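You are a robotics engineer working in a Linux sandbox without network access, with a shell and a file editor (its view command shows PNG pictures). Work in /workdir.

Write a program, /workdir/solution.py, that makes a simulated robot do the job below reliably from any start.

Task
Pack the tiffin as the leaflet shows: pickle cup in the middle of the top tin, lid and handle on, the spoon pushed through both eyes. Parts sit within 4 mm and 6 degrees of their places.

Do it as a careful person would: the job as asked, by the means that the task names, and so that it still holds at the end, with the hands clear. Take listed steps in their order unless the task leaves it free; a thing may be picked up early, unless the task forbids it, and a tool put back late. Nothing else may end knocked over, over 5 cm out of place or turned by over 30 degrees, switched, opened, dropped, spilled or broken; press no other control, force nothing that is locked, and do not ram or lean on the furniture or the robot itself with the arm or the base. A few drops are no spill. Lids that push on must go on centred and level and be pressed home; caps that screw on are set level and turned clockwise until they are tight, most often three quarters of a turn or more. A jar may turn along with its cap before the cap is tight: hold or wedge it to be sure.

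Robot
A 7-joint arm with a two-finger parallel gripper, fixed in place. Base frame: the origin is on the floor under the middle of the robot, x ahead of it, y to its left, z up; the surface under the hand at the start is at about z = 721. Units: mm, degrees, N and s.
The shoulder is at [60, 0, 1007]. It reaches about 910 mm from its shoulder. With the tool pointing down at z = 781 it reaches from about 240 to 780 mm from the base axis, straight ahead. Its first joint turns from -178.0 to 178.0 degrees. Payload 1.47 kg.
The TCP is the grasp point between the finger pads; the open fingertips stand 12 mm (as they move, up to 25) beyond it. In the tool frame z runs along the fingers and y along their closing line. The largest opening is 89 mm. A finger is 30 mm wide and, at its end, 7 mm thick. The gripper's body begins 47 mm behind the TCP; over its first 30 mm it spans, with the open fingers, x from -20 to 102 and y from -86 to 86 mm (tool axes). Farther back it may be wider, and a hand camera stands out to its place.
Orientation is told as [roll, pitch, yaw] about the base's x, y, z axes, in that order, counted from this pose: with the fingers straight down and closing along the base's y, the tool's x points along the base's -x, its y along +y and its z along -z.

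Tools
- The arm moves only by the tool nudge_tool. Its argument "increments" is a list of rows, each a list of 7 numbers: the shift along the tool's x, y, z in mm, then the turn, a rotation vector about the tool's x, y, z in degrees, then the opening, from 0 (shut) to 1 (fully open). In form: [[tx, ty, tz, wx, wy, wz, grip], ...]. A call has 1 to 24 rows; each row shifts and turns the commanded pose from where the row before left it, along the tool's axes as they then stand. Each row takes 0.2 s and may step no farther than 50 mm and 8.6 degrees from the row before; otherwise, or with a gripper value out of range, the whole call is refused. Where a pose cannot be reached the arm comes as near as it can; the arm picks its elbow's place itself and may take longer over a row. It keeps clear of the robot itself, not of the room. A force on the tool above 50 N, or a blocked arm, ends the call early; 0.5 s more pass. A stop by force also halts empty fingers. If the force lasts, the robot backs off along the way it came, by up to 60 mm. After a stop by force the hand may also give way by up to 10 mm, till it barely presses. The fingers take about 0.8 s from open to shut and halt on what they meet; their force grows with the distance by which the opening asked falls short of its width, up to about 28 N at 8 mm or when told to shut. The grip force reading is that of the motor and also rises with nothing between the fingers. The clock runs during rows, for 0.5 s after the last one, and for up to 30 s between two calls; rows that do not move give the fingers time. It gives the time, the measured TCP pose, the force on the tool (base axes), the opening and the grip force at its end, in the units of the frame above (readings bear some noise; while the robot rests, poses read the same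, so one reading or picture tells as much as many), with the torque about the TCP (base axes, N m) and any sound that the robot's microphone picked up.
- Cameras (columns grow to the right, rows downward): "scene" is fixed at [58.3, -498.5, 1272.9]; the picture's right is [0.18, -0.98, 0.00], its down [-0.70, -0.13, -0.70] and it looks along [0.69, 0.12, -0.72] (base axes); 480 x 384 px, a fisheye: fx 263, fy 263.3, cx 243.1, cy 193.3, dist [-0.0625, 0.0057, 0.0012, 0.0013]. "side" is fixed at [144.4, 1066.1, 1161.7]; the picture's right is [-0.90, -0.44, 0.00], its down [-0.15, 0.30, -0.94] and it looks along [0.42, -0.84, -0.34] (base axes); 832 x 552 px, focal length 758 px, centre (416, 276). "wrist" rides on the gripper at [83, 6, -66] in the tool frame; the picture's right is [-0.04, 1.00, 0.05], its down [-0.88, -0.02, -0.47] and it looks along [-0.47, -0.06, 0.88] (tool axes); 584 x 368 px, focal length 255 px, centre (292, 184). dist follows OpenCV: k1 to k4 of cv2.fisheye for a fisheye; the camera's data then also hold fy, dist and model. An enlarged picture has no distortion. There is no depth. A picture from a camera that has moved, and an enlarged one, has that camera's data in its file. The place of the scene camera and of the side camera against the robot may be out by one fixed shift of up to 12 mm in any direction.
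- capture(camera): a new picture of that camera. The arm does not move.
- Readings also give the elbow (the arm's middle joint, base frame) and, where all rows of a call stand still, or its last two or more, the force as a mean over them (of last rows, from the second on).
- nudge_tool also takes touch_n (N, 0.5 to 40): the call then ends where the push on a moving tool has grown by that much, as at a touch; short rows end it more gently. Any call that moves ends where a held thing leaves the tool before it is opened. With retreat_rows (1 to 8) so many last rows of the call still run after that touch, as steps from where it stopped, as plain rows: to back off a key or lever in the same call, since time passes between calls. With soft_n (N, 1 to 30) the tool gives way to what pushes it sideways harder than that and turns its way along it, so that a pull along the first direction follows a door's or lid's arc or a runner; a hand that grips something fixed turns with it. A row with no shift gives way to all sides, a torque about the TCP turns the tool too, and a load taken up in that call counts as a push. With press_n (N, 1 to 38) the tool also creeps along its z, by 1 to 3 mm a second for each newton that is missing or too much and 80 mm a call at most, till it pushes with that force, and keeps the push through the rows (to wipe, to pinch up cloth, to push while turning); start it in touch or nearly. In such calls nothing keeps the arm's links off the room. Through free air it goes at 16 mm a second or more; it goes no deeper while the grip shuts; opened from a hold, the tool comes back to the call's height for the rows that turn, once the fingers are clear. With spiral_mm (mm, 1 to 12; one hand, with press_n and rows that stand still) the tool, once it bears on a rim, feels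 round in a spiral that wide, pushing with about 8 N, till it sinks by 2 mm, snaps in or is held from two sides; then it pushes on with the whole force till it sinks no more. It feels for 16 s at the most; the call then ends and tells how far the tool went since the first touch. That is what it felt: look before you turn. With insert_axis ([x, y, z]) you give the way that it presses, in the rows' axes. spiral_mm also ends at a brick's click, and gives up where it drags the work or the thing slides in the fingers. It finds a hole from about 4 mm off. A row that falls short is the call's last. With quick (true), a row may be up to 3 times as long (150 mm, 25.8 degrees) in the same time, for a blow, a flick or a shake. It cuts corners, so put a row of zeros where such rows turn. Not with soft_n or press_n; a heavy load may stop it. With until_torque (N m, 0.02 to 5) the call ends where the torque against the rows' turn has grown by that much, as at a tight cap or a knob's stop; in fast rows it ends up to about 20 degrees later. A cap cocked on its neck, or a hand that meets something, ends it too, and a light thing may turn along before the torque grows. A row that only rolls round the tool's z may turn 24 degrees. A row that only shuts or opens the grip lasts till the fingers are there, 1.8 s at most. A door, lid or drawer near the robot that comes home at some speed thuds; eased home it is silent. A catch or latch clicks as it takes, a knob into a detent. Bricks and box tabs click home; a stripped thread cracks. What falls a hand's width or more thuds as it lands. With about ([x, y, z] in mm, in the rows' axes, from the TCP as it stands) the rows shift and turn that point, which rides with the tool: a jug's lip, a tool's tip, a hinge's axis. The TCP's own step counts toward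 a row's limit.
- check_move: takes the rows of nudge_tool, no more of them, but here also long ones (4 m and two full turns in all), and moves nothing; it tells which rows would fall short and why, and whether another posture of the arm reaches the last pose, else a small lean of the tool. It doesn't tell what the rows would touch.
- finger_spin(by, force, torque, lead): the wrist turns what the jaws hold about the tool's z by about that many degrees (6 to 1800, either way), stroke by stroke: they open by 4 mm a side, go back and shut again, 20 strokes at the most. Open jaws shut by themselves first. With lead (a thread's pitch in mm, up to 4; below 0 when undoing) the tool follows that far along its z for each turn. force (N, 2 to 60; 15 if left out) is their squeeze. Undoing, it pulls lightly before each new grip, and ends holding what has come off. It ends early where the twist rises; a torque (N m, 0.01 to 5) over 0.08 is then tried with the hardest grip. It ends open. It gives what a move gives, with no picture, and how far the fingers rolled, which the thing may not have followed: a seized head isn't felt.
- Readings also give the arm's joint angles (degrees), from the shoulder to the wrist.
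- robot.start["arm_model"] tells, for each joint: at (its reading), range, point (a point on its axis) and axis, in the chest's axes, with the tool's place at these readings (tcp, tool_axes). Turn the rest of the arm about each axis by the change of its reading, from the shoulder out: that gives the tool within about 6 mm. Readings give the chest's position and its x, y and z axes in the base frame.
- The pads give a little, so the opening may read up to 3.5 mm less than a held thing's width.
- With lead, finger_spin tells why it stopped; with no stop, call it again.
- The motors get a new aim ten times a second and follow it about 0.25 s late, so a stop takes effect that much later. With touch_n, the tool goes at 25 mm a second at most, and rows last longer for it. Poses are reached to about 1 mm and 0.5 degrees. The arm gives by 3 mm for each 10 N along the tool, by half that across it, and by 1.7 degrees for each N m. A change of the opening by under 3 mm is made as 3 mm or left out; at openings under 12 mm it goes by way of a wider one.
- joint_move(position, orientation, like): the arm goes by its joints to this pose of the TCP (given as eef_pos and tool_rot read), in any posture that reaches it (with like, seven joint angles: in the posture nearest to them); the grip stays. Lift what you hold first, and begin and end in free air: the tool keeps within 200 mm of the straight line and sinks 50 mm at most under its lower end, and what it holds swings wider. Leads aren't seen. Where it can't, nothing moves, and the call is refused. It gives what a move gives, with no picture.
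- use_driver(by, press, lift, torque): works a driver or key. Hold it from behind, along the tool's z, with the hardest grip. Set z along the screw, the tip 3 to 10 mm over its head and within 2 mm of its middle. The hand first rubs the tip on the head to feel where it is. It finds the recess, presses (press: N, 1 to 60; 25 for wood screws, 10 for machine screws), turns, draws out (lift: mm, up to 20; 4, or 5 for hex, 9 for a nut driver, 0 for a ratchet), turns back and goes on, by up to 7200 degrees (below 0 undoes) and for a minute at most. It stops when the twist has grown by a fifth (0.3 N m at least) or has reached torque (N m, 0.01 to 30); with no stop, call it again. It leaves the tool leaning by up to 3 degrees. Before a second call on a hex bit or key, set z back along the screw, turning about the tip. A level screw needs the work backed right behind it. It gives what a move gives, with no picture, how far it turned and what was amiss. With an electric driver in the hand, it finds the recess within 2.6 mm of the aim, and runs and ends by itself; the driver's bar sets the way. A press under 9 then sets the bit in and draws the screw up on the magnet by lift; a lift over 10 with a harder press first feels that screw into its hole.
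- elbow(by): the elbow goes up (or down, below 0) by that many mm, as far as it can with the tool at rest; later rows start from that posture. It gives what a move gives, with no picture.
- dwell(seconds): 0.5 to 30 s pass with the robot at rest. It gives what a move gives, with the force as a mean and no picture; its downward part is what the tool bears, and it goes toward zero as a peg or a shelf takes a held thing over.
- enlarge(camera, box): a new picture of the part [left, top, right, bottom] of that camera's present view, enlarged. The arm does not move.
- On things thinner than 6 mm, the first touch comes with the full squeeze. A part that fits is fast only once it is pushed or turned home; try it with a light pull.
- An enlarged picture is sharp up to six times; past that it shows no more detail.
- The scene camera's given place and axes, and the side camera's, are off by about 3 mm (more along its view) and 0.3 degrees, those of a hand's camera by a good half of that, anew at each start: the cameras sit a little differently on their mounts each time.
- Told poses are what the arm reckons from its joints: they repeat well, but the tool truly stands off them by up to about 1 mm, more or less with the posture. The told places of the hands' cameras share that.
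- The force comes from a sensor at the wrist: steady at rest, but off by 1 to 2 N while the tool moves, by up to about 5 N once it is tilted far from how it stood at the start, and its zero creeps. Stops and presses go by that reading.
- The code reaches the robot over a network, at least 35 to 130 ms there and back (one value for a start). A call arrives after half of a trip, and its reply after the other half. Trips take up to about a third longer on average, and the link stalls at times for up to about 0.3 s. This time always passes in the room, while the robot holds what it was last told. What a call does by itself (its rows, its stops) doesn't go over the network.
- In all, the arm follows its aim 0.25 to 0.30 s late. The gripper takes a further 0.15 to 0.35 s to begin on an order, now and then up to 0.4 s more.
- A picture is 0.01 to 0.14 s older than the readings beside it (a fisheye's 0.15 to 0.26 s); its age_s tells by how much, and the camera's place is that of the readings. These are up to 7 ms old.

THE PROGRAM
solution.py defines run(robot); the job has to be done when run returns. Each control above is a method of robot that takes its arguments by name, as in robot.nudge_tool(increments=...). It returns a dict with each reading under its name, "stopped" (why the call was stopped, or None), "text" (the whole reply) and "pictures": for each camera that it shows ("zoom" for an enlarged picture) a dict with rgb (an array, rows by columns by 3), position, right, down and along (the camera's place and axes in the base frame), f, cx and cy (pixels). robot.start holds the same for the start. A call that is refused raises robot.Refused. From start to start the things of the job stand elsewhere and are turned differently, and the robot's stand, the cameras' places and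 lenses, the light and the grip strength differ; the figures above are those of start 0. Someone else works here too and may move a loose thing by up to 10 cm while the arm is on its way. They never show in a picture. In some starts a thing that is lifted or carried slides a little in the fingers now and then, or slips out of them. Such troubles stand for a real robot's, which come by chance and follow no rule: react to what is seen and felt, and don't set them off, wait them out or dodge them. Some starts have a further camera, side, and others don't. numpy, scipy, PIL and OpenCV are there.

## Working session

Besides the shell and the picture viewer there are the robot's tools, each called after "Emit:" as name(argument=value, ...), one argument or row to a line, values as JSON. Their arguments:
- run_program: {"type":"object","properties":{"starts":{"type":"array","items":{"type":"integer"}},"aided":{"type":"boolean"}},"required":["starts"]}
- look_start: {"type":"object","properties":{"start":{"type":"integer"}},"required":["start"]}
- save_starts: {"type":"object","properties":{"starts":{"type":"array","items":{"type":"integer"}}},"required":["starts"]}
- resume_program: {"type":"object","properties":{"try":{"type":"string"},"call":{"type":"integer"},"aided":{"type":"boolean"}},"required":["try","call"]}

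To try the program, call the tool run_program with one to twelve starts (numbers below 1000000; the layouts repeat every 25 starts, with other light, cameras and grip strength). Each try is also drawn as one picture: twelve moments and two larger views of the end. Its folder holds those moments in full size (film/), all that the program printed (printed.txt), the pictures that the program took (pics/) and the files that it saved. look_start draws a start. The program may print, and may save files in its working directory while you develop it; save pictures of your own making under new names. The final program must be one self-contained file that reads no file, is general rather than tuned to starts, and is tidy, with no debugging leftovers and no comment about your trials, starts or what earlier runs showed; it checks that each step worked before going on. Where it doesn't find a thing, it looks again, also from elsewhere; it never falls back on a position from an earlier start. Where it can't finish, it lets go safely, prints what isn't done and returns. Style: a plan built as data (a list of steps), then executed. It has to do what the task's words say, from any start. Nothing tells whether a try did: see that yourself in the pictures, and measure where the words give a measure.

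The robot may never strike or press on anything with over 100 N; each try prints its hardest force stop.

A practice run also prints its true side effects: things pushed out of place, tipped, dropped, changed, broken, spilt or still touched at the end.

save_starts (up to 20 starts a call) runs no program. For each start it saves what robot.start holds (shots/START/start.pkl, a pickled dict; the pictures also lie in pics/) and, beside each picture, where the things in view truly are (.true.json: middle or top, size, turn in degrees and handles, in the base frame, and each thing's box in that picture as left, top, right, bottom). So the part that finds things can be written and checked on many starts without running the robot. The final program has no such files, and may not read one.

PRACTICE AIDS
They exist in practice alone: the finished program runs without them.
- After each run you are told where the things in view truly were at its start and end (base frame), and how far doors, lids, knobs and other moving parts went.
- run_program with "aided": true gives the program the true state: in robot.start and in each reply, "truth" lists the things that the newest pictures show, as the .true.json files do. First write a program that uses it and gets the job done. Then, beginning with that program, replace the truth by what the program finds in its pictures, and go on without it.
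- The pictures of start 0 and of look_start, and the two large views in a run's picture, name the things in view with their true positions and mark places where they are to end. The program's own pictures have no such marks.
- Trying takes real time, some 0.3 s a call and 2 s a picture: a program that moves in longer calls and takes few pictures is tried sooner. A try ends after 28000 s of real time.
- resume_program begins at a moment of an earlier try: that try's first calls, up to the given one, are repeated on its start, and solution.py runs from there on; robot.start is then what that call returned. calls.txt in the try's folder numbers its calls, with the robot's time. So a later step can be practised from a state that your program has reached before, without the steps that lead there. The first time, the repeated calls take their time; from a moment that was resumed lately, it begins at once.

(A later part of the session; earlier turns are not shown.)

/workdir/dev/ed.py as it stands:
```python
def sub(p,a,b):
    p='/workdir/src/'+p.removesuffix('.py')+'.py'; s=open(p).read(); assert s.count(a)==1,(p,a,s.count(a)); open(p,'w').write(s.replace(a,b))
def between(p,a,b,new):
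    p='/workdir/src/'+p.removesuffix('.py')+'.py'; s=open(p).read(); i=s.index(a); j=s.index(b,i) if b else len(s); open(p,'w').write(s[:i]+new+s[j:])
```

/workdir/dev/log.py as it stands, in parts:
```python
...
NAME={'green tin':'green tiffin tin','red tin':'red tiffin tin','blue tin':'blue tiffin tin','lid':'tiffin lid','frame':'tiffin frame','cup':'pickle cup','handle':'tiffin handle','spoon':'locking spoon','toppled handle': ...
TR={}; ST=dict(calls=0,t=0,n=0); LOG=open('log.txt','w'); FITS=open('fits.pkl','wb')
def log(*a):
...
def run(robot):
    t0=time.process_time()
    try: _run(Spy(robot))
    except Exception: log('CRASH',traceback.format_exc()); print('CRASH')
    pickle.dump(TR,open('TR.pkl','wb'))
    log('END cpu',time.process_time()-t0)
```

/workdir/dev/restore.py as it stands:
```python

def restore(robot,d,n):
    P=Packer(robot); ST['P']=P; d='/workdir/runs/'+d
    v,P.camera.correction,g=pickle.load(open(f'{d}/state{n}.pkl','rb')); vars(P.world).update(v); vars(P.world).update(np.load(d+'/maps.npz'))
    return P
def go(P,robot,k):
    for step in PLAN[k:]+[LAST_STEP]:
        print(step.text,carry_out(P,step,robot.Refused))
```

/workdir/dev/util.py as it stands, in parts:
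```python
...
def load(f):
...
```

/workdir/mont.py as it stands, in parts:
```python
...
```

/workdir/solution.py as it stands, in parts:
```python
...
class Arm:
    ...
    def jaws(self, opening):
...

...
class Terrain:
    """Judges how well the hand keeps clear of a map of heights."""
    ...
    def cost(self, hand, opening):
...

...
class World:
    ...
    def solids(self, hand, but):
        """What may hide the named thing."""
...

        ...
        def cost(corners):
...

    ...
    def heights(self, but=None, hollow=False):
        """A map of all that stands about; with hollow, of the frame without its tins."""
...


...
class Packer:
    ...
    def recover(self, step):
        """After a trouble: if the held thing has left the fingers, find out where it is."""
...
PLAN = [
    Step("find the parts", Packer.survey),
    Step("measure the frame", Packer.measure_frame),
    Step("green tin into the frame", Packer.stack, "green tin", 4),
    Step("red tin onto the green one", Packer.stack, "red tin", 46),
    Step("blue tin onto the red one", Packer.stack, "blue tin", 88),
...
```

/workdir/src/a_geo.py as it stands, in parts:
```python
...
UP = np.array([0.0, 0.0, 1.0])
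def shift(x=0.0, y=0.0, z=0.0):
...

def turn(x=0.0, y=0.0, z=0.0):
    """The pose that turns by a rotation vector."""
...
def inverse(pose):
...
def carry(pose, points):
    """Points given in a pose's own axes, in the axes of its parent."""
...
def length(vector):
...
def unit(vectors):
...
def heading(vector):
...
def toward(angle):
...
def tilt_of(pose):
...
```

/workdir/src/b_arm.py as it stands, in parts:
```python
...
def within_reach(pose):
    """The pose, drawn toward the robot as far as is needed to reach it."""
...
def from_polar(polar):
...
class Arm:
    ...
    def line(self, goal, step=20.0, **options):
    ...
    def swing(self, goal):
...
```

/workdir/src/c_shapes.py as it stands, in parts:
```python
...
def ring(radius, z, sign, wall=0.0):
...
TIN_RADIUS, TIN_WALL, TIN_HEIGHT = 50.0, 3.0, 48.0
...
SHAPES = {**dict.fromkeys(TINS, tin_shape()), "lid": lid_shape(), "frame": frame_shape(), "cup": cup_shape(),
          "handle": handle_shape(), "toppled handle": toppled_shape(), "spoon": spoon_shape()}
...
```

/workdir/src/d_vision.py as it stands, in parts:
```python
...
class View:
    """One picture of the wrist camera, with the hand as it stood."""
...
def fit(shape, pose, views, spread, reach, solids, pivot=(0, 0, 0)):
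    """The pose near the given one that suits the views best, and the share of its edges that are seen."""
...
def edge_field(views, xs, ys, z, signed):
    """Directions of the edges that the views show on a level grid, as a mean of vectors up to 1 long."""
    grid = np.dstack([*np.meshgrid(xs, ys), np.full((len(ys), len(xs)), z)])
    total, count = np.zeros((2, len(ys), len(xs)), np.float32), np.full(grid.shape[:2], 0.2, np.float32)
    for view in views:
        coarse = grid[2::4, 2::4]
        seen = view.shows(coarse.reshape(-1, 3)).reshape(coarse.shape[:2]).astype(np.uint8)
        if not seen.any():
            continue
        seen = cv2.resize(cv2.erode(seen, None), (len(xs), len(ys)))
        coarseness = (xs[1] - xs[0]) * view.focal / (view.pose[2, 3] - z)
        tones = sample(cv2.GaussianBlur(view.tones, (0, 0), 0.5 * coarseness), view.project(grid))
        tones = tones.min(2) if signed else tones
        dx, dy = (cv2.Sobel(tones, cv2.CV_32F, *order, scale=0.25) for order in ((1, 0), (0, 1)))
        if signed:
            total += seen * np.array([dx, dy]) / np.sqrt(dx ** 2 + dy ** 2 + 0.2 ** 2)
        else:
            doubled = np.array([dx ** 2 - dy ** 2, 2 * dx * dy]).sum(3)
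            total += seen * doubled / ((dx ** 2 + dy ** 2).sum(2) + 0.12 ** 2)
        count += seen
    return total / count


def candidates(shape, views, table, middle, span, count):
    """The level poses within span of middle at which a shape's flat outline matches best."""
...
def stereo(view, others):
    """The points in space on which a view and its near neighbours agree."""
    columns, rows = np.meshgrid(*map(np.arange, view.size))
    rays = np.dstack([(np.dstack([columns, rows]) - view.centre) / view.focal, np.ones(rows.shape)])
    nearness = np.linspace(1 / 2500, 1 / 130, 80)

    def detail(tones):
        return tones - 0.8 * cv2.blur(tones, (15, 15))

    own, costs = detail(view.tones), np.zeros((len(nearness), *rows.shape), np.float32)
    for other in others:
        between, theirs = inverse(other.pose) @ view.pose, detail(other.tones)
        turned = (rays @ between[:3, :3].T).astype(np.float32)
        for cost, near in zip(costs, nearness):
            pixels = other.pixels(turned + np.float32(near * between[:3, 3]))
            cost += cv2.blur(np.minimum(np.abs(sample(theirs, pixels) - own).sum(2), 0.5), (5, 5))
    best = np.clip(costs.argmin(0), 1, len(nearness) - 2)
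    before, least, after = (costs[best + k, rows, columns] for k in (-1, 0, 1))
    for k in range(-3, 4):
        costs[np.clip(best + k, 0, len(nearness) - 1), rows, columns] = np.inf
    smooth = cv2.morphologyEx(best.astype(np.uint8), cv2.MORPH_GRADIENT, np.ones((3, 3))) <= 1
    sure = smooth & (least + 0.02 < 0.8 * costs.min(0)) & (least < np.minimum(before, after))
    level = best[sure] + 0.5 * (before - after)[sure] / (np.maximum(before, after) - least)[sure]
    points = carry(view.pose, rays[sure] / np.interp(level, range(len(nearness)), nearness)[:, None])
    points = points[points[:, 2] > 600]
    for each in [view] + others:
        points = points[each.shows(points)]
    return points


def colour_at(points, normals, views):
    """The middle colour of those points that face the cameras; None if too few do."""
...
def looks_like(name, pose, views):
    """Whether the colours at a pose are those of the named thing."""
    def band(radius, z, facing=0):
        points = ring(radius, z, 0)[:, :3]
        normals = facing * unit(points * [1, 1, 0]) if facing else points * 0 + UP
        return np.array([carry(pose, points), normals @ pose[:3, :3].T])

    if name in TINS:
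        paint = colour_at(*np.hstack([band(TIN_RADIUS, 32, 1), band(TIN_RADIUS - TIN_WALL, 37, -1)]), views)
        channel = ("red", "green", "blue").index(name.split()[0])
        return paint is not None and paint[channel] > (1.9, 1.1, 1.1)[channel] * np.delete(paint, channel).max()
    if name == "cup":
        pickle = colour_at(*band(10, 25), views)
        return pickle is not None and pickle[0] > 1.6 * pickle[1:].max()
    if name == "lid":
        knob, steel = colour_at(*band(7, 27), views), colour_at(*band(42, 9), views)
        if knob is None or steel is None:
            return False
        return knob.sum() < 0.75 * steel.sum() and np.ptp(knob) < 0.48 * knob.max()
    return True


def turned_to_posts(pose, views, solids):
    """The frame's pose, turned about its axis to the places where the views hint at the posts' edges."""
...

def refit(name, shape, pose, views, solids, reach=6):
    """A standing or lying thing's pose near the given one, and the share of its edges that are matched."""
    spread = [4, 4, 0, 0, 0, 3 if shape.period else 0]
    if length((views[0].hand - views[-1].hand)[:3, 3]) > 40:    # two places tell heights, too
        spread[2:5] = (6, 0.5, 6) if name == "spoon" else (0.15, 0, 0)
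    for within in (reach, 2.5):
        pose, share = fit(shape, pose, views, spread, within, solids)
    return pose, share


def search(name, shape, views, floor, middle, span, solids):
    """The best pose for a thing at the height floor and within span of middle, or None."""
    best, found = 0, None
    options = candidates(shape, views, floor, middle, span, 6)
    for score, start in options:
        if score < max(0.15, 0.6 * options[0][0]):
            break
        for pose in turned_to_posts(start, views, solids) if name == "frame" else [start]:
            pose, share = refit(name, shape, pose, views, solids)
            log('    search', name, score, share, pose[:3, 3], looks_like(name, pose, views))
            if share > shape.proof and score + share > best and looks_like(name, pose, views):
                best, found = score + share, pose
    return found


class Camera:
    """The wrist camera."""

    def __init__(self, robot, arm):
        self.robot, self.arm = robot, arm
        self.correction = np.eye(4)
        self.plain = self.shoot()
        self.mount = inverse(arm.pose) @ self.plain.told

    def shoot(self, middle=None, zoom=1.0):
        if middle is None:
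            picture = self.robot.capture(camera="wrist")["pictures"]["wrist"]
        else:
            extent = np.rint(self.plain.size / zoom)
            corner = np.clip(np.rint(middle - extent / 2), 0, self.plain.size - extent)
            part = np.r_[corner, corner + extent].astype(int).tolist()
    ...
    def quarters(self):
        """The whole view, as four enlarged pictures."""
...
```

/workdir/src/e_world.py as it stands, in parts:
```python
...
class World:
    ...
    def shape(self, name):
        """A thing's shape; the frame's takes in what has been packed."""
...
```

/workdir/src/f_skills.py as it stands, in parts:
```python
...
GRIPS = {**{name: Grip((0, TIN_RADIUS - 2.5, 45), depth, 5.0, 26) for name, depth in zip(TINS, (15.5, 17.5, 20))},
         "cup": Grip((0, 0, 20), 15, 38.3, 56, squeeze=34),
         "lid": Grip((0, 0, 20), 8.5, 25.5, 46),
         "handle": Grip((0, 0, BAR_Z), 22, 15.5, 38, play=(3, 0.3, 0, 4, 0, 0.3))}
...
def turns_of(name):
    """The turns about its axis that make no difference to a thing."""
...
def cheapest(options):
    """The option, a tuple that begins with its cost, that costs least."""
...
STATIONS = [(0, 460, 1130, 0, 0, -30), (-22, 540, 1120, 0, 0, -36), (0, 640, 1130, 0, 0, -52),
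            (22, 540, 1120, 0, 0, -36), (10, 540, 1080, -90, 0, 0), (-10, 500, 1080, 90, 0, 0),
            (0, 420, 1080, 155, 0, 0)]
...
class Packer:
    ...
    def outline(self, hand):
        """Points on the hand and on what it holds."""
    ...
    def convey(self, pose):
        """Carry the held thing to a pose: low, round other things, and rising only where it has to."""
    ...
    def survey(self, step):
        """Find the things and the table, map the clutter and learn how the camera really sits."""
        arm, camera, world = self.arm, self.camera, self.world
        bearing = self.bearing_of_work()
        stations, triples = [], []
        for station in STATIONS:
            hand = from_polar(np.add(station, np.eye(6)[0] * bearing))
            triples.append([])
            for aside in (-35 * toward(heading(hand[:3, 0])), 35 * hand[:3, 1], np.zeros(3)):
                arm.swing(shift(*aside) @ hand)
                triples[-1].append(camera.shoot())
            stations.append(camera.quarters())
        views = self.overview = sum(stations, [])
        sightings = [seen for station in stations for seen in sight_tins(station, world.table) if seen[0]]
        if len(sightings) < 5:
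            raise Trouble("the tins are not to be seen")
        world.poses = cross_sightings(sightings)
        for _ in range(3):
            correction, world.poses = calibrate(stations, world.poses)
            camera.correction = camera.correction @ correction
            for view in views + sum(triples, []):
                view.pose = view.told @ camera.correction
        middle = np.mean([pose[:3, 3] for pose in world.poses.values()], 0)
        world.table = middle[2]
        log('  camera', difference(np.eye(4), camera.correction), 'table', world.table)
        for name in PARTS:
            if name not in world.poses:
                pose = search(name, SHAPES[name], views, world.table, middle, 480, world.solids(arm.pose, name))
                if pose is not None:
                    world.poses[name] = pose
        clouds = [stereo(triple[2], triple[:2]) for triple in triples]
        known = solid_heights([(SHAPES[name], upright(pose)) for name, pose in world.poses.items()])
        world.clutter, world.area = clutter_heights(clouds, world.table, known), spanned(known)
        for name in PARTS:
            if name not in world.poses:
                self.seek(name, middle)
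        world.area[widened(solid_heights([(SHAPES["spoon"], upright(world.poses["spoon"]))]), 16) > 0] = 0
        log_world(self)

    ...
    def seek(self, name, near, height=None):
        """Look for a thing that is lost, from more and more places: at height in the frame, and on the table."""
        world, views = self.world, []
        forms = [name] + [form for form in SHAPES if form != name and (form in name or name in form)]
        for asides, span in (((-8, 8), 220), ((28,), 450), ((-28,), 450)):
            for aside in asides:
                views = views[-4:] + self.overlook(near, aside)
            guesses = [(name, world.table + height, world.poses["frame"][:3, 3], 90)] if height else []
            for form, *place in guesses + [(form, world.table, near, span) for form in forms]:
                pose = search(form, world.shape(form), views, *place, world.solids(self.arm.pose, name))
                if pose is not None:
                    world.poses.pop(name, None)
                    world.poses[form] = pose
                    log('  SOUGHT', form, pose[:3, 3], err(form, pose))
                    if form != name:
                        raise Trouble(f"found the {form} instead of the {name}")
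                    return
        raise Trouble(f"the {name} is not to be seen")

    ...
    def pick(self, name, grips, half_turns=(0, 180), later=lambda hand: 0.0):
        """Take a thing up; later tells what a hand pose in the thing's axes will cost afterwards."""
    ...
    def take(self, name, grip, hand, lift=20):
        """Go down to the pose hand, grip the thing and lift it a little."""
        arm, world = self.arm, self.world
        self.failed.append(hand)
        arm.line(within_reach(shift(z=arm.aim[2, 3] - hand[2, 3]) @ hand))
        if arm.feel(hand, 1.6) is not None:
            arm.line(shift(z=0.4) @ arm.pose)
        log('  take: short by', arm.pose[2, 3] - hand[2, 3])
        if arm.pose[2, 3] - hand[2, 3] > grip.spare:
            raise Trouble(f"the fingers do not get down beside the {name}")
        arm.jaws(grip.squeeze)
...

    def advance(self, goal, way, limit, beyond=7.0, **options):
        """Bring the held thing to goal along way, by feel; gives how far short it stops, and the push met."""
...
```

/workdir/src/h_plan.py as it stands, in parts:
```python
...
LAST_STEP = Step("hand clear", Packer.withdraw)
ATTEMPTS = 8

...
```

```bash
cd /workdir && sed -n '/795 1040s/,/888 1172s/p' runs/045_start213/log.txt | grep -v -E "joints|glance|search|lift 0" | sed 's/  */ /g' | cut -c1-135 > /tmp/a; sed -n '13,18p' /tmp/a; echo ...; grep -v stride /tmp/a | tail -12; grep stride /tmp/a | tail -8; cat dev/util.py | cut -c1-200 | head -40; ls runs/045_start218/pics | sed -n '7,16p'
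```

```text
[834 1089s] take: short by 2.03
[835 1091s] take: opening 14.7 28.1
[838 1093s] hold2 spoon 0.95 [-0.2 0.63 -0. -0. -0. -0.13] err [ 0.2 -1.5 1.6] 0.0 tilt 1 f61.jpg
[838 1093s] thread [2, -1]
[838 1093s] convey [ 0. 90.55 181.11] [ 0. 46. 94. 94. 171. 171.]
[842 1102s] hold2 spoon 0.76 [-0.24 -0.06 0. -0. 0. -0.01] err [-0.1 -1.6 0.2] -0.1 tilt 1 f62.jpg
...
[838 1093s] convey [ 0. 90.55 181.11] [ 0. 46. 94. 94. 171. 171.]
[842 1102s] hold2 spoon 0.76 [-0.24 -0.06 0. -0. 0. -0.01] err [-0.1 -1.6 0.2] -0.1 tilt 1 f62.jpg
[868 1140s] advance [ 1.06 -0.03 0.14] [-0.3 0.01 -1.14]
[878 1155s] advance [-3.39 0.5 0.39] [ -0.02 -19.6 -0.47]
[878 1155s] TROUBLE the spoon catches on its way through the eyes
[878 1155s] STEP spoon through both eyes
[880 1157s] put aside spoon 24.49 [488.75 326.25 725.72] 10
[880 1157s] convey [ 0. 90.12 180.24] [170. 171. 94. 94. 5.]
[884 1165s] hold2 spoon 0.8 [ 0.88 0.04 0. -0. 0. 0.01] err [-0.2 -0.5 5. ] -0.2 tilt 4 f63.jpg
[887 1170s] TROUBLE stopped in row 8: the held thing left the tool; the commanded pose is now the measured one
[887 1170s] STEP spoon through both eyes
[888 1172s] LOST spoon 0.0 [488.5 326.35 768.5 ]
[867 1139s] stride 17.25 [ 0.2 0.31 -0.09] [ 0.08 -0.04 0.03]
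[868 1140s] stride 16.25 [-0.3 0.01 0.61] [ 1.06 -0.03 0.14]
[873 1147s] stride 25.14 [-0.21 -0.15 -0.07] [-0. -0.03 -0.07]
[874 1149s] stride 23.64 [-0.11 -0.35 -0.27] [-0.05 -0.03 -0.05]
[875 1150s] stride 22.14 [ 0.58 0.45 -0.27] [ 0.03 -0.05 -0.03]
[876 1152s] stride 20.64 [-0.23 -0.15 -0.37] [ 0.07 -0.02 -0.04]
[877 1153s] stride 19.14 [-0.23 -0.55 -0.47] [-0.21 -0.03 -0.12]
[878 1155s] stride 17.64 [ 0.06 -1.95 -0.47] [-3.39 0.5 0.39]
import json,cv2,numpy as np,glob,sys,pickle,os
sys.path.insert(0,'/workdir'); sys.path.insert(0,'/workdir/dev')
from mont import mont
def load(f):
    f=f.replace('.png','').replace('.json','')
    c=json.load(open(f+'.json'))
    for k in('position','right','down','along'): c[k]=np.array(c[k])
    c['rgb']=cv2.imread(f+'.png')[...,::-1].copy(); return c
def ray(c,u,v): return c['along']+c['right']*(u-c['cx'])/c['f']+c['down']*(v-c['cy'])/c['f']
def hit(c,u,v,p0,n):
    d=ray(c,u,v); return c['position']+d*((np.array(p0)-c['position'])@n)/(d@n)
def data(s):
    return pickle.load(open(glob.glob(f'/workdir/runs/*_start{s}/data.pkl')[0],'rb'))
STARTS=[s for s in range(100,125) if s!=118]
def prj(c,P):
    d=P-c['position']; z=d@c['along']
    return np.stack([c['cx']+c['f']*(d@c['right'])/z,c['cy']+c['f']*(d@c['down'])/z],-1)
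def rect(c,o,ex,ey,xr,yr,s=10,grid=5):
    xs=np.arange(xr[0],xr[1],1/s); ys=np.arange(yr[1],yr[0],-1/s)
    P=np.array(o,float)+xs[None,:,None]*np.array(ex)+ys[:,None,None]*np.array(ey)
    uv=(prj(c,P)-.5).astype(np.float32)
    im=cv2.remap(c['rgb'][...,::-1].copy(),uv[...,0],uv[...,1],cv2.INTER_CUBIC)
    if grid:
        for x in range(int(xr[0]),int(xr[1])):
            u=int(round((x-xr[0])*s)); cv2.line(im,(u,0),(u,4+6*(x%grid==0)),(0,255,255),1)
            if x%(grid*2 if s<12 else grid)==0: cv2.putText(im,str(x),(u-10,24),0,.4,(0,255,255),1)
        for y in range(int(yr[0]),int(yr[1])):
            v=int(round((yr[1]-y)*s)); cv2.line(im,(0,v),(4+6*(y%grid==0),v),(0,255,255),1)
            if y%grid==0: cv2.putText(im,str(y),(12,v+4),0,.4,(0,255,255),1)
        for x in range(int(xr[0]),int(xr[1])):
            for y in range(int(yr[0]),int(yr[1])):
                if x%grid==0 and y%grid==0: cv2.circle(im,(int(round((x-xr[0])*s)),int(round((yr[1]-y)*s))),1,(255,255,0),-1)
    return im
def tri(obs):
    A=np.zeros((3,3));b=np.zeros(3)
    for c,u,v in obs:
        d=ray(c,u,v);d/=np.linalg.norm(d);M=np.eye(3)-np.outer(d,d);A+=M;b+=M@c['position']
    return np.linalg.solve(A,b)

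S2=[128,132,134,135,136,137,138,141,142,143,147,149]
001_wrist.json
001_wrist.png
007_zoom.json
007_zoom.png
008_zoom.json
008_zoom.png
009_zoom.json
009_zoom.png
010_zoom.json
010_zoom.png
```

```bash
cd /workdir && grep -E "search green|track green|glance green" runs/045_start216/log.txt | head -8 | sed 's/  */ /g' | cut -c1-130; python3 - <<'EOF'
import glob,re,collections
S=collections.defaultdict(list)
for f in sorted(glob.glob('/workdir/runs/0[2-4]*/log.txt')):
    if '045_start216' in f: continue
    L=open(f).read().split('\n')
    for i,l in enumerate(L):
        m=re.search(r'SOUGHT ([a-z ]+) \[',l)
        if m:
            tag=l.split(']')[0]; c=[]
            for k in L[max(0,i-30):i]:
                mm=re.search(r'search '+m[1]+r' ([\d.]+) ([\d.]+) .*True',k)
                if mm and k.startswith(tag): c.append((float(mm[2]),float(mm[1])))
            if c: S[m[1].split()[-1] if 'tin' in m[1] else m[1]].append(max(c))
for k,v in S.items(): print(k,len(v),sorted(v)[:12])
EOF
```

```text
[103 106s] glance green tin 0.85
[104 106s] track green tin 0.88 [ 0.2 -0.29 0. 0. 0. 0. ] err [0.3 0. 0. ] 0.0 tilt 0 f02.jpg
[108 116s] track green tin 0.81 [ 0.48 -0.27 0. 0. 0. 0. ] err [-0.2 -0.3 0. ] 0.0 tilt 0 f03.jpg
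[135 147s] search green tin 0.66 0.93 [334.85 572.61 719.38] False
[135 147s] search green tin 0.53 0.86 [319.85 439.35 720.67] False
[140 150s] search green tin 0.65 0.92 [335.27 573.14 718.3 ] False
[140 150s] search green tin 0.52 0.71 [320.45 439.17 720.44] False
[140 150s] search green tin 0.47 1.0 [562.5 302.84 719.01] False
tin 23 [(0.86, 0.58), (0.89, 0.57), (0.9, 0.58), (0.9, 0.67), (0.92, 0.54), (0.92, 0.59), (0.93, 0.65), (0.94, 0.61), (0.94, 0.64), (0.95, 0.58), (0.96, 0.6), (0.96, 0.61)]
lid 7 [(0.58, 0.26), (0.85, 0.76), (0.86, 0.74), (0.9, 0.74), (0.92, 0.76), (0.93, 0.82), (0.94, 0.8)]
cup 6 [(0.85, 0.4), (0.86, 0.34), (0.95, 0.49), (0.96, 0.53), (0.98, 0.53), (0.99, 0.53)]
handle 15 [(0.66, 0.24), (0.83, 0.42), (0.85, 0.56), (0.88, 0.42), (0.89, 0.4), (0.92, 0.42), (0.92, 0.43), (0.92, 0.43), (0.92, 0.67), (0.93, 0.68), (0.94, 0.7), (0.95, 0.66)]
frame 6 [(0.45, 0.19), (0.46, 0.53), (0.47, 0.48), (0.51, 0.17), (0.75, 0.57), (0.83, 0.74)]
spoon 23 [(0.9, 0.32), (0.91, 0.77), (0.93, 0.36), (0.93, 0.79), (0.94, 0.36), (0.94, 0.68), (0.94, 0.73), (0.95, 0.72), (0.95, 0.73), (0.95, 0.75), (0.96, 0.73), (0.97, 0.52)]
toppled handle 5 [(0.87, 0.46), (0.89, 0.44), (0.89, 0.44), (0.89, 0.45), (0.9, 0.43)]
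```

```bash
cd /workdir && grep -E "search green.*\[3[12][0-9.]+ 4[34]|track green|glance green" runs/045_start216/log.txt | sed -n '4,14p' | sed 's/  */ /g' | cut -c1-130; ls runs/045_start216/pics | grep png | sed -n '70,100p' | tr '\n' ' '; grep -B3 -A3 -h -E "SOUGHT (lid|handle|frame)" runs/0[2-4]*/log.txt | grep -E "search (lid 0.26|handle 0.24|frame 0.19|frame 0.17)" -A3 | cut -c1-130 | head -20
```

```text
[135 147s] search green tin 0.53 0.86 [319.85 439.35 720.67] False
[140 150s] search green tin 0.52 0.71 [320.45 439.17 720.44] False
[145 154s] search green tin 0.45 0.64 [318.93 439.81 719.89] True
[151 160s] glance green tin 0.58
[152 160s] track green tin 0.58 [-0.81 -2.15 0. 0. 0. 0. ] err [-0.6 0. -1.1] -0.0 tilt 3 f05.jpg
[156 171s] track green tin 0.38 [0.66 0.57 0. 0. 0. 0. ] err [-0.8 0.9 -1.1] -0.0 tilt 3 f06.jpg
[167 178s] search green tin 0.57 0.79 [319.89 439.39 720.47] False
[172 181s] search green tin 0.55 0.75 [320.38 439.35 720.34] False
[177 186s] search green tin 0.44 0.63 [319.05 439.88 720.18] True
[183 192s] glance green tin 0.61
[184 192s] track green tin 0.55 [-0.78 -2.18 0. 0. 0. 0. ] err [-0.5 0.1 -0.8] -0.0 tilt 3 f07.jpg
115_zoom.png 116_zoom.png 117_zoom.png 122_zoom.png 137_zoom.png 145_zoom.png 146_zoom.png 147_zoom.png 148_zoom.png 150_zoom.png 151_zoom.png 152_zoom.png 153_zoom.png 155_zoom.png 156_zoom.png 157_zoom.png 158_zoom.png 161_zoom.png 162_zoom.png 163_zoom.png 164_zoom.png 167_zoom.png 168_zoom.png 169_zoom.png 170_zoom.png 171_zoom.png 176_zoom.png 179_zoom.png 180_zoom.png 181_zoom.png 182_zoom.png [485 591s]     search lid 0.26 0.58 [553.13 400.17 852.51] True
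[485 591s]     search lid 0.17 0.12 [512.84 432.66 854.79] False
[485 591s]     search lid 0.16 0.16 [530.76 419.56 854.64] False
[485 591s]   SOUGHT lid [553.13 400.17 852.51] err [-2636.9  2852.2   853. ] 0.0 tilt 180
--
[467 1736s]     search frame 0.17 0.16 [671.22 329.59 724.65] True
[467 1736s]     search frame 0.17 0.1 [670.5  335.54 724.64] True
[467 1736s]     search frame 0.17 0.18 [675.64 329.14 724.58] True
[467 1736s]   SOUGHT frame [ 497.68 -384.09  724.66] err [ -47.3 -881.1   29.7] 50.9 tilt 87
[467 1736s]   travel lift 0.0
[468 1742s]     joints [-9.0, 26.5, -41.7, 85.4, 17.9, 74.9, -23.1]
```

```bash
cd /workdir/runs/045_start216/pics && python3 /workdir/mont.py /tmp/m.jpg 4 400 145_zoom.png 147_zoom.png 150_zoom.png 152_zoom.png 146_zoom.png 148_zoom.png 151_zoom.png 153_zoom.png; cd /workdir; grep -l "search lid 0.26 0.58" runs/0[2-4]*/log.txt; grep -h -A3 "search handle 0.24 0.66" runs/0[2-4]*/log.txt | cut -c1-130;  grep -l "search handle 0.24 0.66" runs/0[2-4]*/log.txt
```

```text
runs/022_start4/log.txt
[602 798s]     search handle 0.24 0.66 [445.23 216.35 718.16] True
[602 798s]     search handle 0.22 0.11 [297.08 370.71 718.21] True
[602 798s]     search handle 0.21 0.01 [301.56 385.04 718.18] True
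[602 798s]     search handle 0.19 0.05 [318.65 355.65 718.1 ] True
runs/024_start7/log.txt
```

View /tmp/m.jpg

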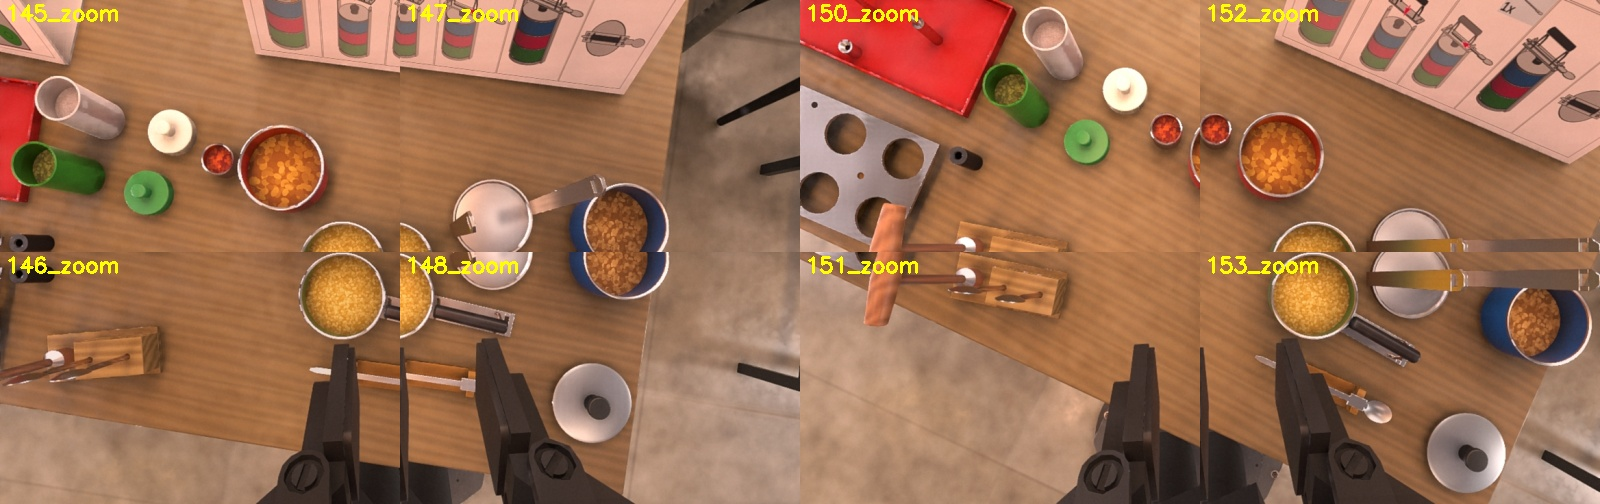

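```bash
cd /workdir/dev && cat >> lib.py <<'EOF'
def mkview(f,opening=26):
    c=load(f); told=shift(*c['position']); told[:3,:3]=np.c_[c['right'],c['down'],c['along']]
    m=shift(83,6,-66); m[:3,:3]=np.c_[[-0.04,1,0.05],[-0.88,-0.02,-0.47],[-0.47,-0.06,0.88]]
    return View(c,told@inverse(m),opening,np.eye(4))
EOF
cat > t17.py <<'EOF'
exec(open('lib.py').read())
d='/workdir/runs/045_start216/pics/'
for ns in ((145,146,147,148,150,151,152,153),(150,151,152,153,155,156,157,158),(155,156,157,158,161,162,163,164)):
    V=[mkview(d+f'{n}_zoom.png') for n in ns]
    for nm,pose in (('g',shift(319.9,439.4,720.6)),('r',shift(335,573,719.3)),('b',shift(562.5,302.8,719))):
        def band(radius, z, facing=0):
            points = ring(radius, z, 0)[:, :3]
            normals = facing * unit(points * [1, 1, 0]) if facing else points * 0 + UP
            return np.array([carry(pose, points), normals @ pose[:3, :3].T])
        print(ns[0],nm,colour_at(*band(50,32,1),V),colour_at(*band(47,37,-1),V),colour_at(*band(47,41,-1),V))
EOF
python3 t17.py; cd ..; grep -E "STEP" runs/045_start217/log.txt; grep -E "found" runs/045_start217/log.txt | cut -c1-80; grep -E "take: open" runs/045_start217/log.txt
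```

```text
145 g None [92. 76. 28.] [90. 80. 34.]
145 r [119.5  38.   31. ] [132.  33.  11.] [137.  33.  12.]
145 b [40. 54. 85.] [48. 56. 82.] [51. 58. 86.]
150 g [51. 81. 40.] [82. 71. 26.] [81.5 76.5 31. ]
150 r [126.  27.  24.] [132.  29.  12.] [138.  30.  14.]
150 b [33. 54. 85.] [45.5 57.  82.5] [47.  58.  84.5]
155 g [52.5 77.  40.5] [68. 79. 32.] [73.  83.  34.5]
155 r [124.  26.  23.] [134.  27.  16.] [140.  27.  18.]
155 b None [79. 58. 67.] [81. 58. 65.]
[1 0s] STEP find the parts
[85 56s] STEP measure the frame
[96 99s] STEP green tin into the frame
[178 213s] STEP red tin onto the green one
[259 322s] STEP blue tin onto the red one
[339 431s] STEP pickle cup into the middle of the blue tin
[420 541s] STEP lid on, pressed home
[512 664s] STEP handle over both posts
[581 755s] STEP spoon off its rest
[643 840s] STEP spoon through both eyes
[777 1024s] STEP spoon pushed home
[841 1100s] STEP hand clear
[85 56s]   found blue tin [464.9  319.99 717.02] err [-0.1 -0.   0. ] 0.0 tilt 0
[85 56s]   found green tin [636.38  22.42 717.02] err [0.4 0.4 0. ] -0.0 tilt 0
[85 56s]   found red tin [652.13 319.5  717.02] err [-0.9  0.5  0. ] 0.0 tilt 0
[85 56s]   found lid [481.06 -49.4  717.55] err [0.1 0.6 1. ] 0.0 tilt 0
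[85 56s]   found frame [644.16 196.75 717.54] err [-0.8  0.8  0.5] -0.2 tilt 0
[85 56s]   found cup [448.25 452.11 717.55] err [-0.7  1.1  0.6] 0.0 tilt 0
[85 56s]   found handle [480.7  113.47 717.7 ] err [-0.3  0.5  0.7] -0.2 tilt 0
[85 56s]   found spoon [379.33  98.57 725.93] err [-1.3  0.   0.3] -0.6 tilt 0
[119 132s]   take: opening 4.9 27.1
[201 246s]   take: opening 5.1 26.6
[282 356s]   take: opening 4.9 27.1
[362 466s]   take: opening 38.1 17.0
[443 575s]   take: opening 25.1 27.6
[535 697s]   take: opening 15.7 27.2
[623 805s]   take: opening 6.8 27.6
[686 899s]   take: opening 15.1 28.0
```

```bash
cd /workdir/dev && cat > e1.py <<'EOF'
from ed import *
between('d_vision','def refit(name','class Camera:','''def refit(name, shape, pose, views, solids, reach=6):
    """A standing or lying thing's pose near the given one, and the share of its edges that are matched."""
    spread = [4, 4, 0, 0, 0, 3 if shape.period else 0]
    if name != "spoon" and tilt_of(pose) > 2:
        spread[2:5] = 2, 2, 2
    elif length((views[0].hand - views[-1].hand)[:3, 3]) > 40:      # two places tell heights, too
        spread[2:5] = (6, 0.5, 6) if name == "spoon" else (0.15, 0, 0)
    for within in (reach, 2.5):
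        pose, share = fit(shape, pose, views, spread, within, solids)
    return pose, share


def propped(shape, pose, views):
    """Poses with one side up on something, in which a thing's outline is seen about where it is at pose."""
    centre, poses = shape.flat[:, :3].mean(0), []
    sight = np.mean([view.pose[:3, 3] for view in views], 0) - carry(pose, centre)
    for tilt, angle in product((4, 10, 16), range(0, 360, 45)):
        askew = pose @ shift(*centre) @ turn(*tilt * toward(angle)) @ shift(*-centre)
        rise = pose[2, 3] - carry(askew, shape.flat[:, :3] * [1, 1, 0])[:, 2].min()
        poses.append(shift(*sight * rise / sight[2]) @ askew)
    return poses


def search(name, shape, views, floor, middle, span, solids, fallen=False):
    """The best pose for a thing at the height floor and within span of middle, or None."""
    best, found = 0, None
    options = candidates(shape, views, floor, middle, span, 6)
    for score, level in options:
        if score < max(0.15, (0.3 if fallen else 0.6) * options[0][0]):
            break
        guesses = turned_to_posts(level, views, solids) if name == "frame" else [level]
        if fallen and name not in ("frame", "spoon") and looks_like(name, level, views):
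            guesses += propped(shape, level, views)
        for guess in guesses:
            pose, share = refit(name, shape, guess, views, solids)
            share -= 0.05 * (tilt_of(guess) > 2)
            log('    search', name, score, share, pose[:3, 3], tilt_of(pose), looks_like(name, pose, views))
            if share > shape.proof and score + share > best and looks_like(name, pose, views):
                best, found = score + share, pose
            if best > score + 0.9:
                return found
    return found


''')
sub('d_vision','''        paint = colour_at(*np.hstack([band(TIN_RADIUS, 32, 1), band(TIN_RADIUS - TIN_WALL, 37, -1)]), views)
        channel = ("red", "green", "blue").index(name.split()[0])
        return paint is not None and paint[channel] > (1.9, 1.1, 1.1)[channel] * np.delete(paint, channel).max()
''','''        walls = [colour_at(*band(*wall), views) for wall in ((TIN_RADIUS, 32, 1), (TIN_RADIUS - TIN_WALL, 37, -1))]
        channel = ("red", "green", "blue").index(name.split()[0])
        return any(paint[channel] > (1.9, 1.1, 1.1)[channel] * np.delete(paint, channel).max()
                   for paint in walls if paint is not None)
''')
sub('d_vision','np.zeros((len(nearness), *rows.shape), np.float32)','np.zeros((len(nearness), *rows.shape), np.float16)')
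sub('d_vision','(costs[best + k, rows, columns] for k in (-1, 0, 1))','(np.float32(costs[best + k, rows, columns]) for k in (-1, 0, 1))')
between('f_skills','        stations, triples = [], []','        views = self.overview = sum(stations','''        stations, clouds = [], []
        for station in STATIONS:
            hand, triple = from_polar(np.add(station, np.eye(6)[0] * bearing)), []
            for aside in (-35 * toward(heading(hand[:3, 0])), 35 * hand[:3, 1], np.zeros(3)):
                arm.swing(shift(*aside) @ hand)
                triple.append(camera.shoot())
            clouds.append(stereo(triple[2], triple[:2]))
            stations.append(camera.quarters())
''')
sub('f_skills','for view in views + sum(triples, []):','for view in views:')
sub('f_skills','''        clouds = [stereo(triple[2], triple[:2]) for triple in triples]
''','')
sub('f_skills','''        self.failed.append(hand)
        arm.line(within_reach(shift(z=arm.aim''','''        hand = shift(z=max(0.0, world.table - 1.5 - self.outline(hand)[:, 2].min())) @ hand
        self.failed.append(hand)
        arm.line(within_reach(shift(z=arm.aim''')
sub('h_plan','ATTEMPTS = 8','ATTEMPTS = 12')
EOF
python3 e1.py; cd ..; python3 - <<'EOF'
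import glob,re
for f in sorted(glob.glob('/workdir/runs/0[34]*/log.txt')):
    L=open(f).read().split('\n'); pk=None; table=None; z=None
    for l in L:
        m=re.search(r'table ([\d.]+)',l)
        if m: table=float(m[1])
        m=re.search(r'pick spoon cost [\d.]+ \((-?\d+).*\[ *(.*)\]',l)
        if m: pk=(int(m[1]),[float(x) for x in m[2].split()])
        elif 'pick ' in l: pk=None
        m=re.search(r'take: short by ([-\d.]+)',l)
        if m and pk and table and float(m[1])>3: print(f.split('/')[-2],pk[0],'tipz',round(pk[1][2]-25.2-table,1),'lean',round((pk[1][4]**2+pk[1][5]**2)**.5),'short',m[1])
EOF
```

```text
030_start17 50 tipz -0.5 lean 0 short 5.89
030_start17 24 tipz 1.6 lean 2 short 5.34
030_start17 76 tipz 1.0 lean 0 short 9.36
030_start19 24 tipz 0.7 lean 3 short 4.75
031_start20 24 tipz -0.2 lean 0 short 5.65
031_start22 -7 tipz 0.8 lean 17 short 3.74
035_start24 24 tipz 11.6 lean 1 short 4.92
035_start4 24 tipz -0.3 lean 0 short 18.65
035_start7 24 tipz 0.7 lean 0 short 5.53
035_start8 24 tipz 12.5 lean 0 short 5.34
035_start8 24 tipz -4.1 lean 2 short 4.89
035_start9 24 tipz 0.5 lean 0 short 7.78
036_start202 -7 tipz -0.2 lean 5 short 3.18
036_start204 24 tipz 0.8 lean 0 short 6.64
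036_start207 24 tipz -0.1 lean 0 short 5.93
036_start208 24 tipz 12.3 lean 0 short 4.52
036_start209 24 tipz 0.5 lean 1 short 7.82
036_start210 24 tipz 12.7 lean 0 short 5.7
045_start214 24 tipz -0.2 lean 0 short 6.27
045_start215 24 tipz -2.6 lean 1 short 4.69
045_start215 100 tipz -3.2 lean 0 short 7.57
045_start215 76 tipz -4.5 lean 1 short 6.26
045_start215 50 tipz -1.7 lean 21 short 7.8
045_start215 24 tipz -3.4 lean 1 short 4.38
045_start215 -7 tipz -3.9 lean 6 short 5.68
045_start215 -7 tipz -2.9 lean 7 short 6.47
045_start215 -7 tipz -3.6 lean 7 short 5.97
045_start215 -7 tipz -2.8 lean 7 short 6.91
045_start215 -7 tipz -3.6 lean 7 short 5.23
045_start219 24 tipz 1.6 lean 3 short 5.23
045_start220 24 tipz -1.2 lean 0 short 5.51
```

```bash
cd /workdir/dev && cat > e1.py <<'EOF'
from ed import *
sub('f_skills','world.table - 1.5 - self.outline','world.table - 1 - self.outline')
sub('f_skills','pose = search(form, world.shape(form), views, *place, world.solids(self.arm.pose, name))','pose = search(form, world.shape(form), views, *place, world.solids(self.arm.pose, name), fallen=True)')
EOF
python3 e1.py; cd ..; cat >> dev/log.py <<'EOF'
import resource
_log_world=log_world
def log_world(P): log('  peak MB',resource.getrusage(resource.RUSAGE_SELF).ru_maxrss//1024); _log_world(P)
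EOF
sed -i "s/log('END cpu',time.process_time()-t0)/log('END cpu',time.process_time()-t0,'MB',resource.getrusage(resource.RUSAGE_SELF).ru_maxrss\/\/1024)/" dev/log.py
sed -i "s/log('  SOUGHT', form, pose\[:3, 3\], err(form, pose))/log('  SOUGHT', form, pose[:3, 3], tilt_of(pose), err(form, pose))/" src/f_skills.py
cat > dev/r10.py <<'EOF'
def _run(robot):
    P=restore(robot,'045_start217',96); w=P.world; arm=P.arm; n='green tin'
    for place in ((545,-10),(560,190),(490,215),(335,200),(505,440),(560,320)):
        try:
            P.pick(n,[GRIPS[n]])
            T=Terrain(w.heights()); goal=shift(*place,w.table)
            goal=goal@cheapest([(T.cost(shift(z=25)@goal@s@inverse(w.hold),26),s) for s in turns_of(n)])[1]
            P.convey(shift(z=80)@goal); P.advance(goal,-UP,2.0,careful=3); arm.jaws(26); arm.line(shift(z=40)@arm.aim)
            P.recover(PLAN[2]); log('CASE',place,TR[NAME[n]]['centre'],TR[NAME[n]]['tilt'])
        except Trouble as e: log('TROUBLE',e,TR[NAME[n]]['centre'],TR[NAME[n]]['tilt']); return
    P.pick(n,[GRIPS[n]])
EOF
cat src/*.py dev/log.py dev/restore.py dev/r10.py > solution.py
```

```text
(no output)
```

Emit:
resume_program(
  try="045_start217",
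  call=96,
  aided=true,
)

```text
start 217: the program ran to its end; ended at 469 s after 286 calls; force stops 0; side effects: none; picture: runs/046_start217/film.png
truly, at the start (base frame, mm): tiffin frame middle [645.0, 196.0, 805.0], turned -21.0 degrees; green tiffin tin middle [636.0, 22.0, 741.0], turned -18.0 degrees; red tiffin tin middle [653.0, 319.0, 741.0], turned 27.0 degrees; blue tiffin tin middle [465.0, 320.0, 741.0], turned 14.0 degrees; pickle cup middle [449.0, 451.0, 730.0], turned 11.0 degrees; tiffin lid middle [481.0, -50.0, 730.0], turned -61.0 degrees; tiffin handle middle [481.0, 113.0, 746.0], turned -94.0 degrees; locking spoon middle [389.0, 132.0, 723.0], turned -104.0 degrees; stirring spoon middle [365.0, 465.0, 783.0], turned -92.0 degrees; stirring spoon middle [367.0, 509.0, 783.0], turned -92.0 degrees; carrier handle middle [368.0, 563.0, 794.0], turned -2.0 degrees; spoon block middle [366.0, 517.0, 735.0], turned -92.0 degrees
truly, at the end (base frame, mm): tiffin frame middle [638.0, 210.0, 805.0], turned -49.0 degrees; green tiffin tin middle [504.0, 437.0, 756.0], turned -74.0 degrees; red tiffin tin middle [653.0, 319.0, 741.0], turned 27.0 degrees; blue tiffin tin middle [465.0, 320.0, 741.0], turned 14.0 degrees; pickle cup middle [448.0, 452.0, 730.0], turned 10.0 degrees; tiffin lid middle [481.0, -50.0, 730.0], turned -61.0 degrees; tiffin handle middle [481.0, 113.0, 746.0], turned -94.0 degrees; locking spoon middle [389.0, 131.0, 723.0], turned -105.0 degrees; leaflet middle [859.0, 210.0, 850.0], turned -88.0 degrees; spoon rest middle [384.0, 129.0, 726.0], turned -64.0 degrees
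```

```bash
cd /workdir && ./last 60 "advance|LOST"
```

```text
[1 0s] pick green tin cost 0.02 (0, 47.5, 45) [ -2.49 576.92 771.25 -2.49 -0. 0. ] 501.05
[8 104s] track green tin 0.9 [ 0.12 -0.07 0. 0. 0. 0. ] err [0.3 0.5 0. ] -0.0 tilt 0 f01.jpg
[12 114s] track green tin 0.72 [ 0.44 -0.87 0. 0. 0. 0. ] err [-0.2 1.4 0. ] -0.0 tilt 0 f02.jpg
[22 129s] take: short by 0.25
[25 133s] hold2 green tin 0.83 [-0.26 0.2 0.75 0. -0. 0. ] err [0.1 0.1 0.6] 0.0 tilt 0 f03.jpg
[51 162s] SOUGHT green tin [544.25 -13.9 722.24] 7.73 err [-2.7 -1.9 -0.8] 0.0 tilt 8
[51 162s] CASE (545, -10) [547.0, -12.0, 747.0] 8
[51 162s] pick green tin cost 0.53 (0, 47.5, 45) [ -5.78 515.21 777.74 -35.26 -0.25 -0.53] 437.24
[58 170s] track green tin 0.97 [-0.41 -0.27 1.25 -0.02 0.41 -0. ] err [-2.4 -1.4 0.4] -0.0 tilt 8 f04.jpg
[62 180s] track green tin 0.9 [ 0.45 -0.62 0.21 -0.73 -0.5 -0. ] err [-3. -1. 0.7] 0.0 tilt 8 f05.jpg
[72 195s] take: short by -0.26
[75 198s] hold2 green tin 0.89 [-0.79 0.26 0.64 0. -0. -0. ] err [-2.9 -1.1 1.2] 0.0 tilt 8 f06.jpg
[102 233s] SOUGHT green tin [564.75 189.45 720.88] 6.59 err [ 2.7 0.4 -1.1] 0.0 tilt 7
[102 233s] CASE (560, 190) [562.0, 189.0, 746.0] 7
[102 233s] pick green tin cost 3.76 (0, 47.5, 45) [ 16.66 503.94 773.46 36.81 0.66 -3.16] 414.55
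[109 239s] track green tin 0.91 [ 0.62 -1.44 1.79 -1.2 -0.34 -0. ] err [2.5 2. 0.7] -0.0 tilt 7 f07.jpg
[113 250s] track green tin 0.83 [ 0.01 -0.03 -0.1 0.26 -0.26 0. ] err [2.5 2. 0.6] 0.0 tilt 7 f08.jpg
[123 264s] take: short by -0.17
[126 267s] hold2 green tin 0.79 [ 0.09 -0.23 0.6 0. -0. -0. ] err [2.7 0.1 1.6] -0.0 tilt 7 f09.jpg
[158 308s] SOUGHT green tin [489.06 214.55 719.44] 2.62 err [-0.9 -0.4 0.4] 0.0 tilt 3
[158 308s] CASE (490, 215) [490.0, 215.0, 743.0] 3
[158 308s] pick green tin cost 2.49 (0, 47.5, 45) [ 31.18 449.3 773.71 -38.85 0.39 -1.59] 366.67
[174 321s] SOUGHT frame [638. 211.12 717.45] 0.0 err [-0. 1.1 0.5] -0.1 tilt 0
[174 321s] pick green tin cost 2.08 (0, 47.5, 45) [ 22.91 514.22 774.86 132.88 0.61 -1.52] 431.91
[181 329s] track green tin 0.9 [ 0.49 0.33 0.13 -0.28 0.31 -0. ] err [-0.8 -1. 0.6] -0.0 tilt 3 f10.jpg
[185 340s] track green tin 0.92 [ 0.46 0.48 0.41 0.26 -0.36 -0. ] err [-0.5 -1.6 1. ] -0.0 tilt 3 f11.jpg
[195 354s] take: short by 0.38
[198 358s] hold2 green tin 0.86 [ 0.26 1.14 0.32 -0. 0. 0. ] err [-0. -1.8 1.7] 0.0 tilt 3 f12.jpg
[230 396s] SOUGHT green tin [338.97 194.09 728.31] 14.31 err [ 3. -4.9 1.3] -0.0 tilt 14
[230 396s] CASE (335, 200) [336.0, 199.0, 751.0] 14
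[230 396s] pick green tin cost 1.2 (0, 47.5, 45) [ 35.88 388.98 782.53 -84.45 0.8 0.84] 317.49
[237 403s] track green tin 0.97 [-0.22 0.18 -0.55 0.74 -0.05 0. ] err [ 3.1 -4.8 0.7] 0.0 tilt 14 f13.jpg
[241 414s] track green tin 0.84 [ 0.08 -0.67 0.45 -0.77 0.13 -0. ] err [ 2.5 -5.1 1.2] -0.0 tilt 14 f14.jpg
[251 428s] take: short by 0.31
[254 432s] hold2 green tin 0.84 [-2.65 -0.4 0.73 0. 0. 0. ] err [ 1.6 -4.6 1.1] 0.0 tilt 13 f15.jpg
[286 469s] TROUBLE the green tin is not to be seen [504.0, 437.0, 756.0] 22
[286 469s] END cpu 18.2 MB 189
```

```bash
cd /workdir && tail -60 runs/046_start217/log.txt | grep search | awk '{k=$1 $6} !(k in s){s[k]=1; print}' | sed 's/  */ /g' | cut -c1-100 | head -20; ls runs/046_start217/pics | grep png | tail -16 | tr '\n' ' '
```

```text
[220 388s] search green tin 0.26 0.51 [333.67 202.89 717.41] 0.0 False
[225 391s] search green tin 0.63 0.99 [652.3 320.03 716.82] 0.0 False
[225 391s] search green tin 0.62 0.97 [465.01 320.66 716.45] 0.0 False
[225 391s] search green tin 0.31 0.66 [333.68 203.07 716.83] 0.0 False
[230 396s] search green tin 0.65 0.98 [652. 319.97 716.9 ] 0.0 False
[230 396s] search green tin 0.64 0.99 [464.51 320.91 716.96] 0.0 False
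[230 396s] search green tin 0.21 0.37 [333.96 203.27 716.45] 0.0 True
[276 460s] search green tin 0.66 0.97 [652.33 319.82 717.07] 0.0 False
[276 460s] search green tin 0.41 1.0 [465.36 319.88 717.08] 0.0 False
[276 460s] search green tin 0.23 0.4 [505.7 433.45 716.59] 0.0 False
[281 463s] search green tin 0.63 0.96 [652.54 320.02 717.18] 0.0 False
[281 463s] search green tin 0.62 0.97 [465.3 320.23 716.78] 0.0 False
[286 469s] search green tin 0.61 0.97 [464.71 320.49 717.23] 0.0 False
[286 469s] search green tin 0.58 0.95 [652.26 319.77 717.24] 0.0 False
403_zoom.png 404_zoom.png 405_zoom.png 406_zoom.png 408_zoom.png 409_zoom.png 410_zoom.png 411_zoom.png 414_zoom.png 415_zoom.png 416_zoom.png 417_zoom.png 419_zoom.png 420_zoom.png 421_zoom.png 422_zoom.png 
```

```bash
cd /workdir/dev && cat > t17.py <<'EOF'
exec(open('lib.py').read())
d='/workdir/runs/046_start217/pics/'
S=[[mkview(d+f'{n+k}_zoom.png') for k in range(4)] for n in (403,408,414,419)]
sh=SHAPES['green tin']; mid=np.array([505,440,717.])
for i in range(4):
    print('single',i,[(round(s,2),p[:2,3].round()) for s,p in candidates(sh,S[i],717,mid,220,6)])
for i in range(3):
    V=S[i]+S[i+1]
    print('pair',i,[(round(s,2),p[:2,3].round()) for s,p in candidates(sh,V,717,mid,220,6)])
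    for src in (V,S[i],S[i+1]):
      for s,p in candidates(sh,src,717,mid,220,6):
        if length((p[:3,3]-mid)[:2])<40:
            t=time.time(); R=[refit('green tin',sh,g,V,[]) for g in propped(sh,p,src)]; q,h=max(R,key=lambda r:r[1])
            print('   ',len(src),round(s,2),round(h,2),sum(r[1]>.8 for r in R),q[:3,3],round(tilt_of(q),1),looks_like('green tin',q,V),round(time.time()-t,1)); break
EOF
python3 t17.py | sed 's/array//g'
```

```text
single 0 [(0.55, ([652., 316.])), (0.29, ([465., 318.])), (0.2, ([508., 433.])), (0.09, ([520., 570.])), (0.08, ([418., 481.])), (0.08, ([632., 220.]))]
single 1 [(0.62, ([654., 316.])), (0.29, ([466., 316.])), (0.18, ([507., 430.])), (0.15, ([519., 426.])), (0.1, ([636., 332.])), (0.09, ([585., 598.]))]
single 2 [(0.58, ([466., 318.])), (0.52, ([656., 316.])), (0.11, ([530., 406.])), (0.11, ([502., 430.])), (0.1, ([538., 418.])), (0.1, ([513., 442.]))]
single 3 [(0.55, ([652., 319.])), (0.48, ([464., 319.])), (0.28, ([494., 454.])), (0.26, ([508., 433.])), (0.08, ([514., 544.])), (0.08, ([399., 469.]))]
pair 0 [(0.61, ([654., 316.])), (0.38, ([466., 316.])), (0.2, ([507., 432.])), (0.07, ([519., 426.])), (0.07, ([512., 402.])), (0.07, ([566., 355.]))]
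    8 0.2 0.99 24 [496.92 442.11 736.73] 22.7 True 1.4
    4 0.2 0.99 23 [496.91 442.11 736.75] 22.7 True 1.3
    4 0.18 0.99 24 [496.92 442.11 736.73] 22.7 True 1.3
pair 1 [(0.61, ([654., 316.])), (0.6, ([466., 318.])), (0.14, ([506., 430.])), (0.11, ([518., 426.])), (0.08, ([594., 391.])), (0.07, ([572., 362.]))]
    8 0.14 0.89 14 [497.1  442.41 736.11] 23.0 True 0.9
    4 0.18 0.89 15 [497.1  442.41 736.11] 23.0 True 1.0
    4 0.11 0.89 1 [497.17 442.37 735.99] 22.9 True 1.1
pair 2 [(0.46, ([652., 318.])), (0.39, ([466., 318.])), (0.18, ([508., 433.])), (0.14, ([494., 454.])), (0.07, ([608., 596.])), (0.07, ([596., 392.]))]
    8 0.18 0.83 9 [496.39 442.66 736.67] 23.2 True 1.0
    4 0.11 0.83 4 [496.4  442.66 736.67] 23.2 True 1.0
    4 0.28 0.82 1 [496.4  442.65 736.66] 23.2 True 1.0
```

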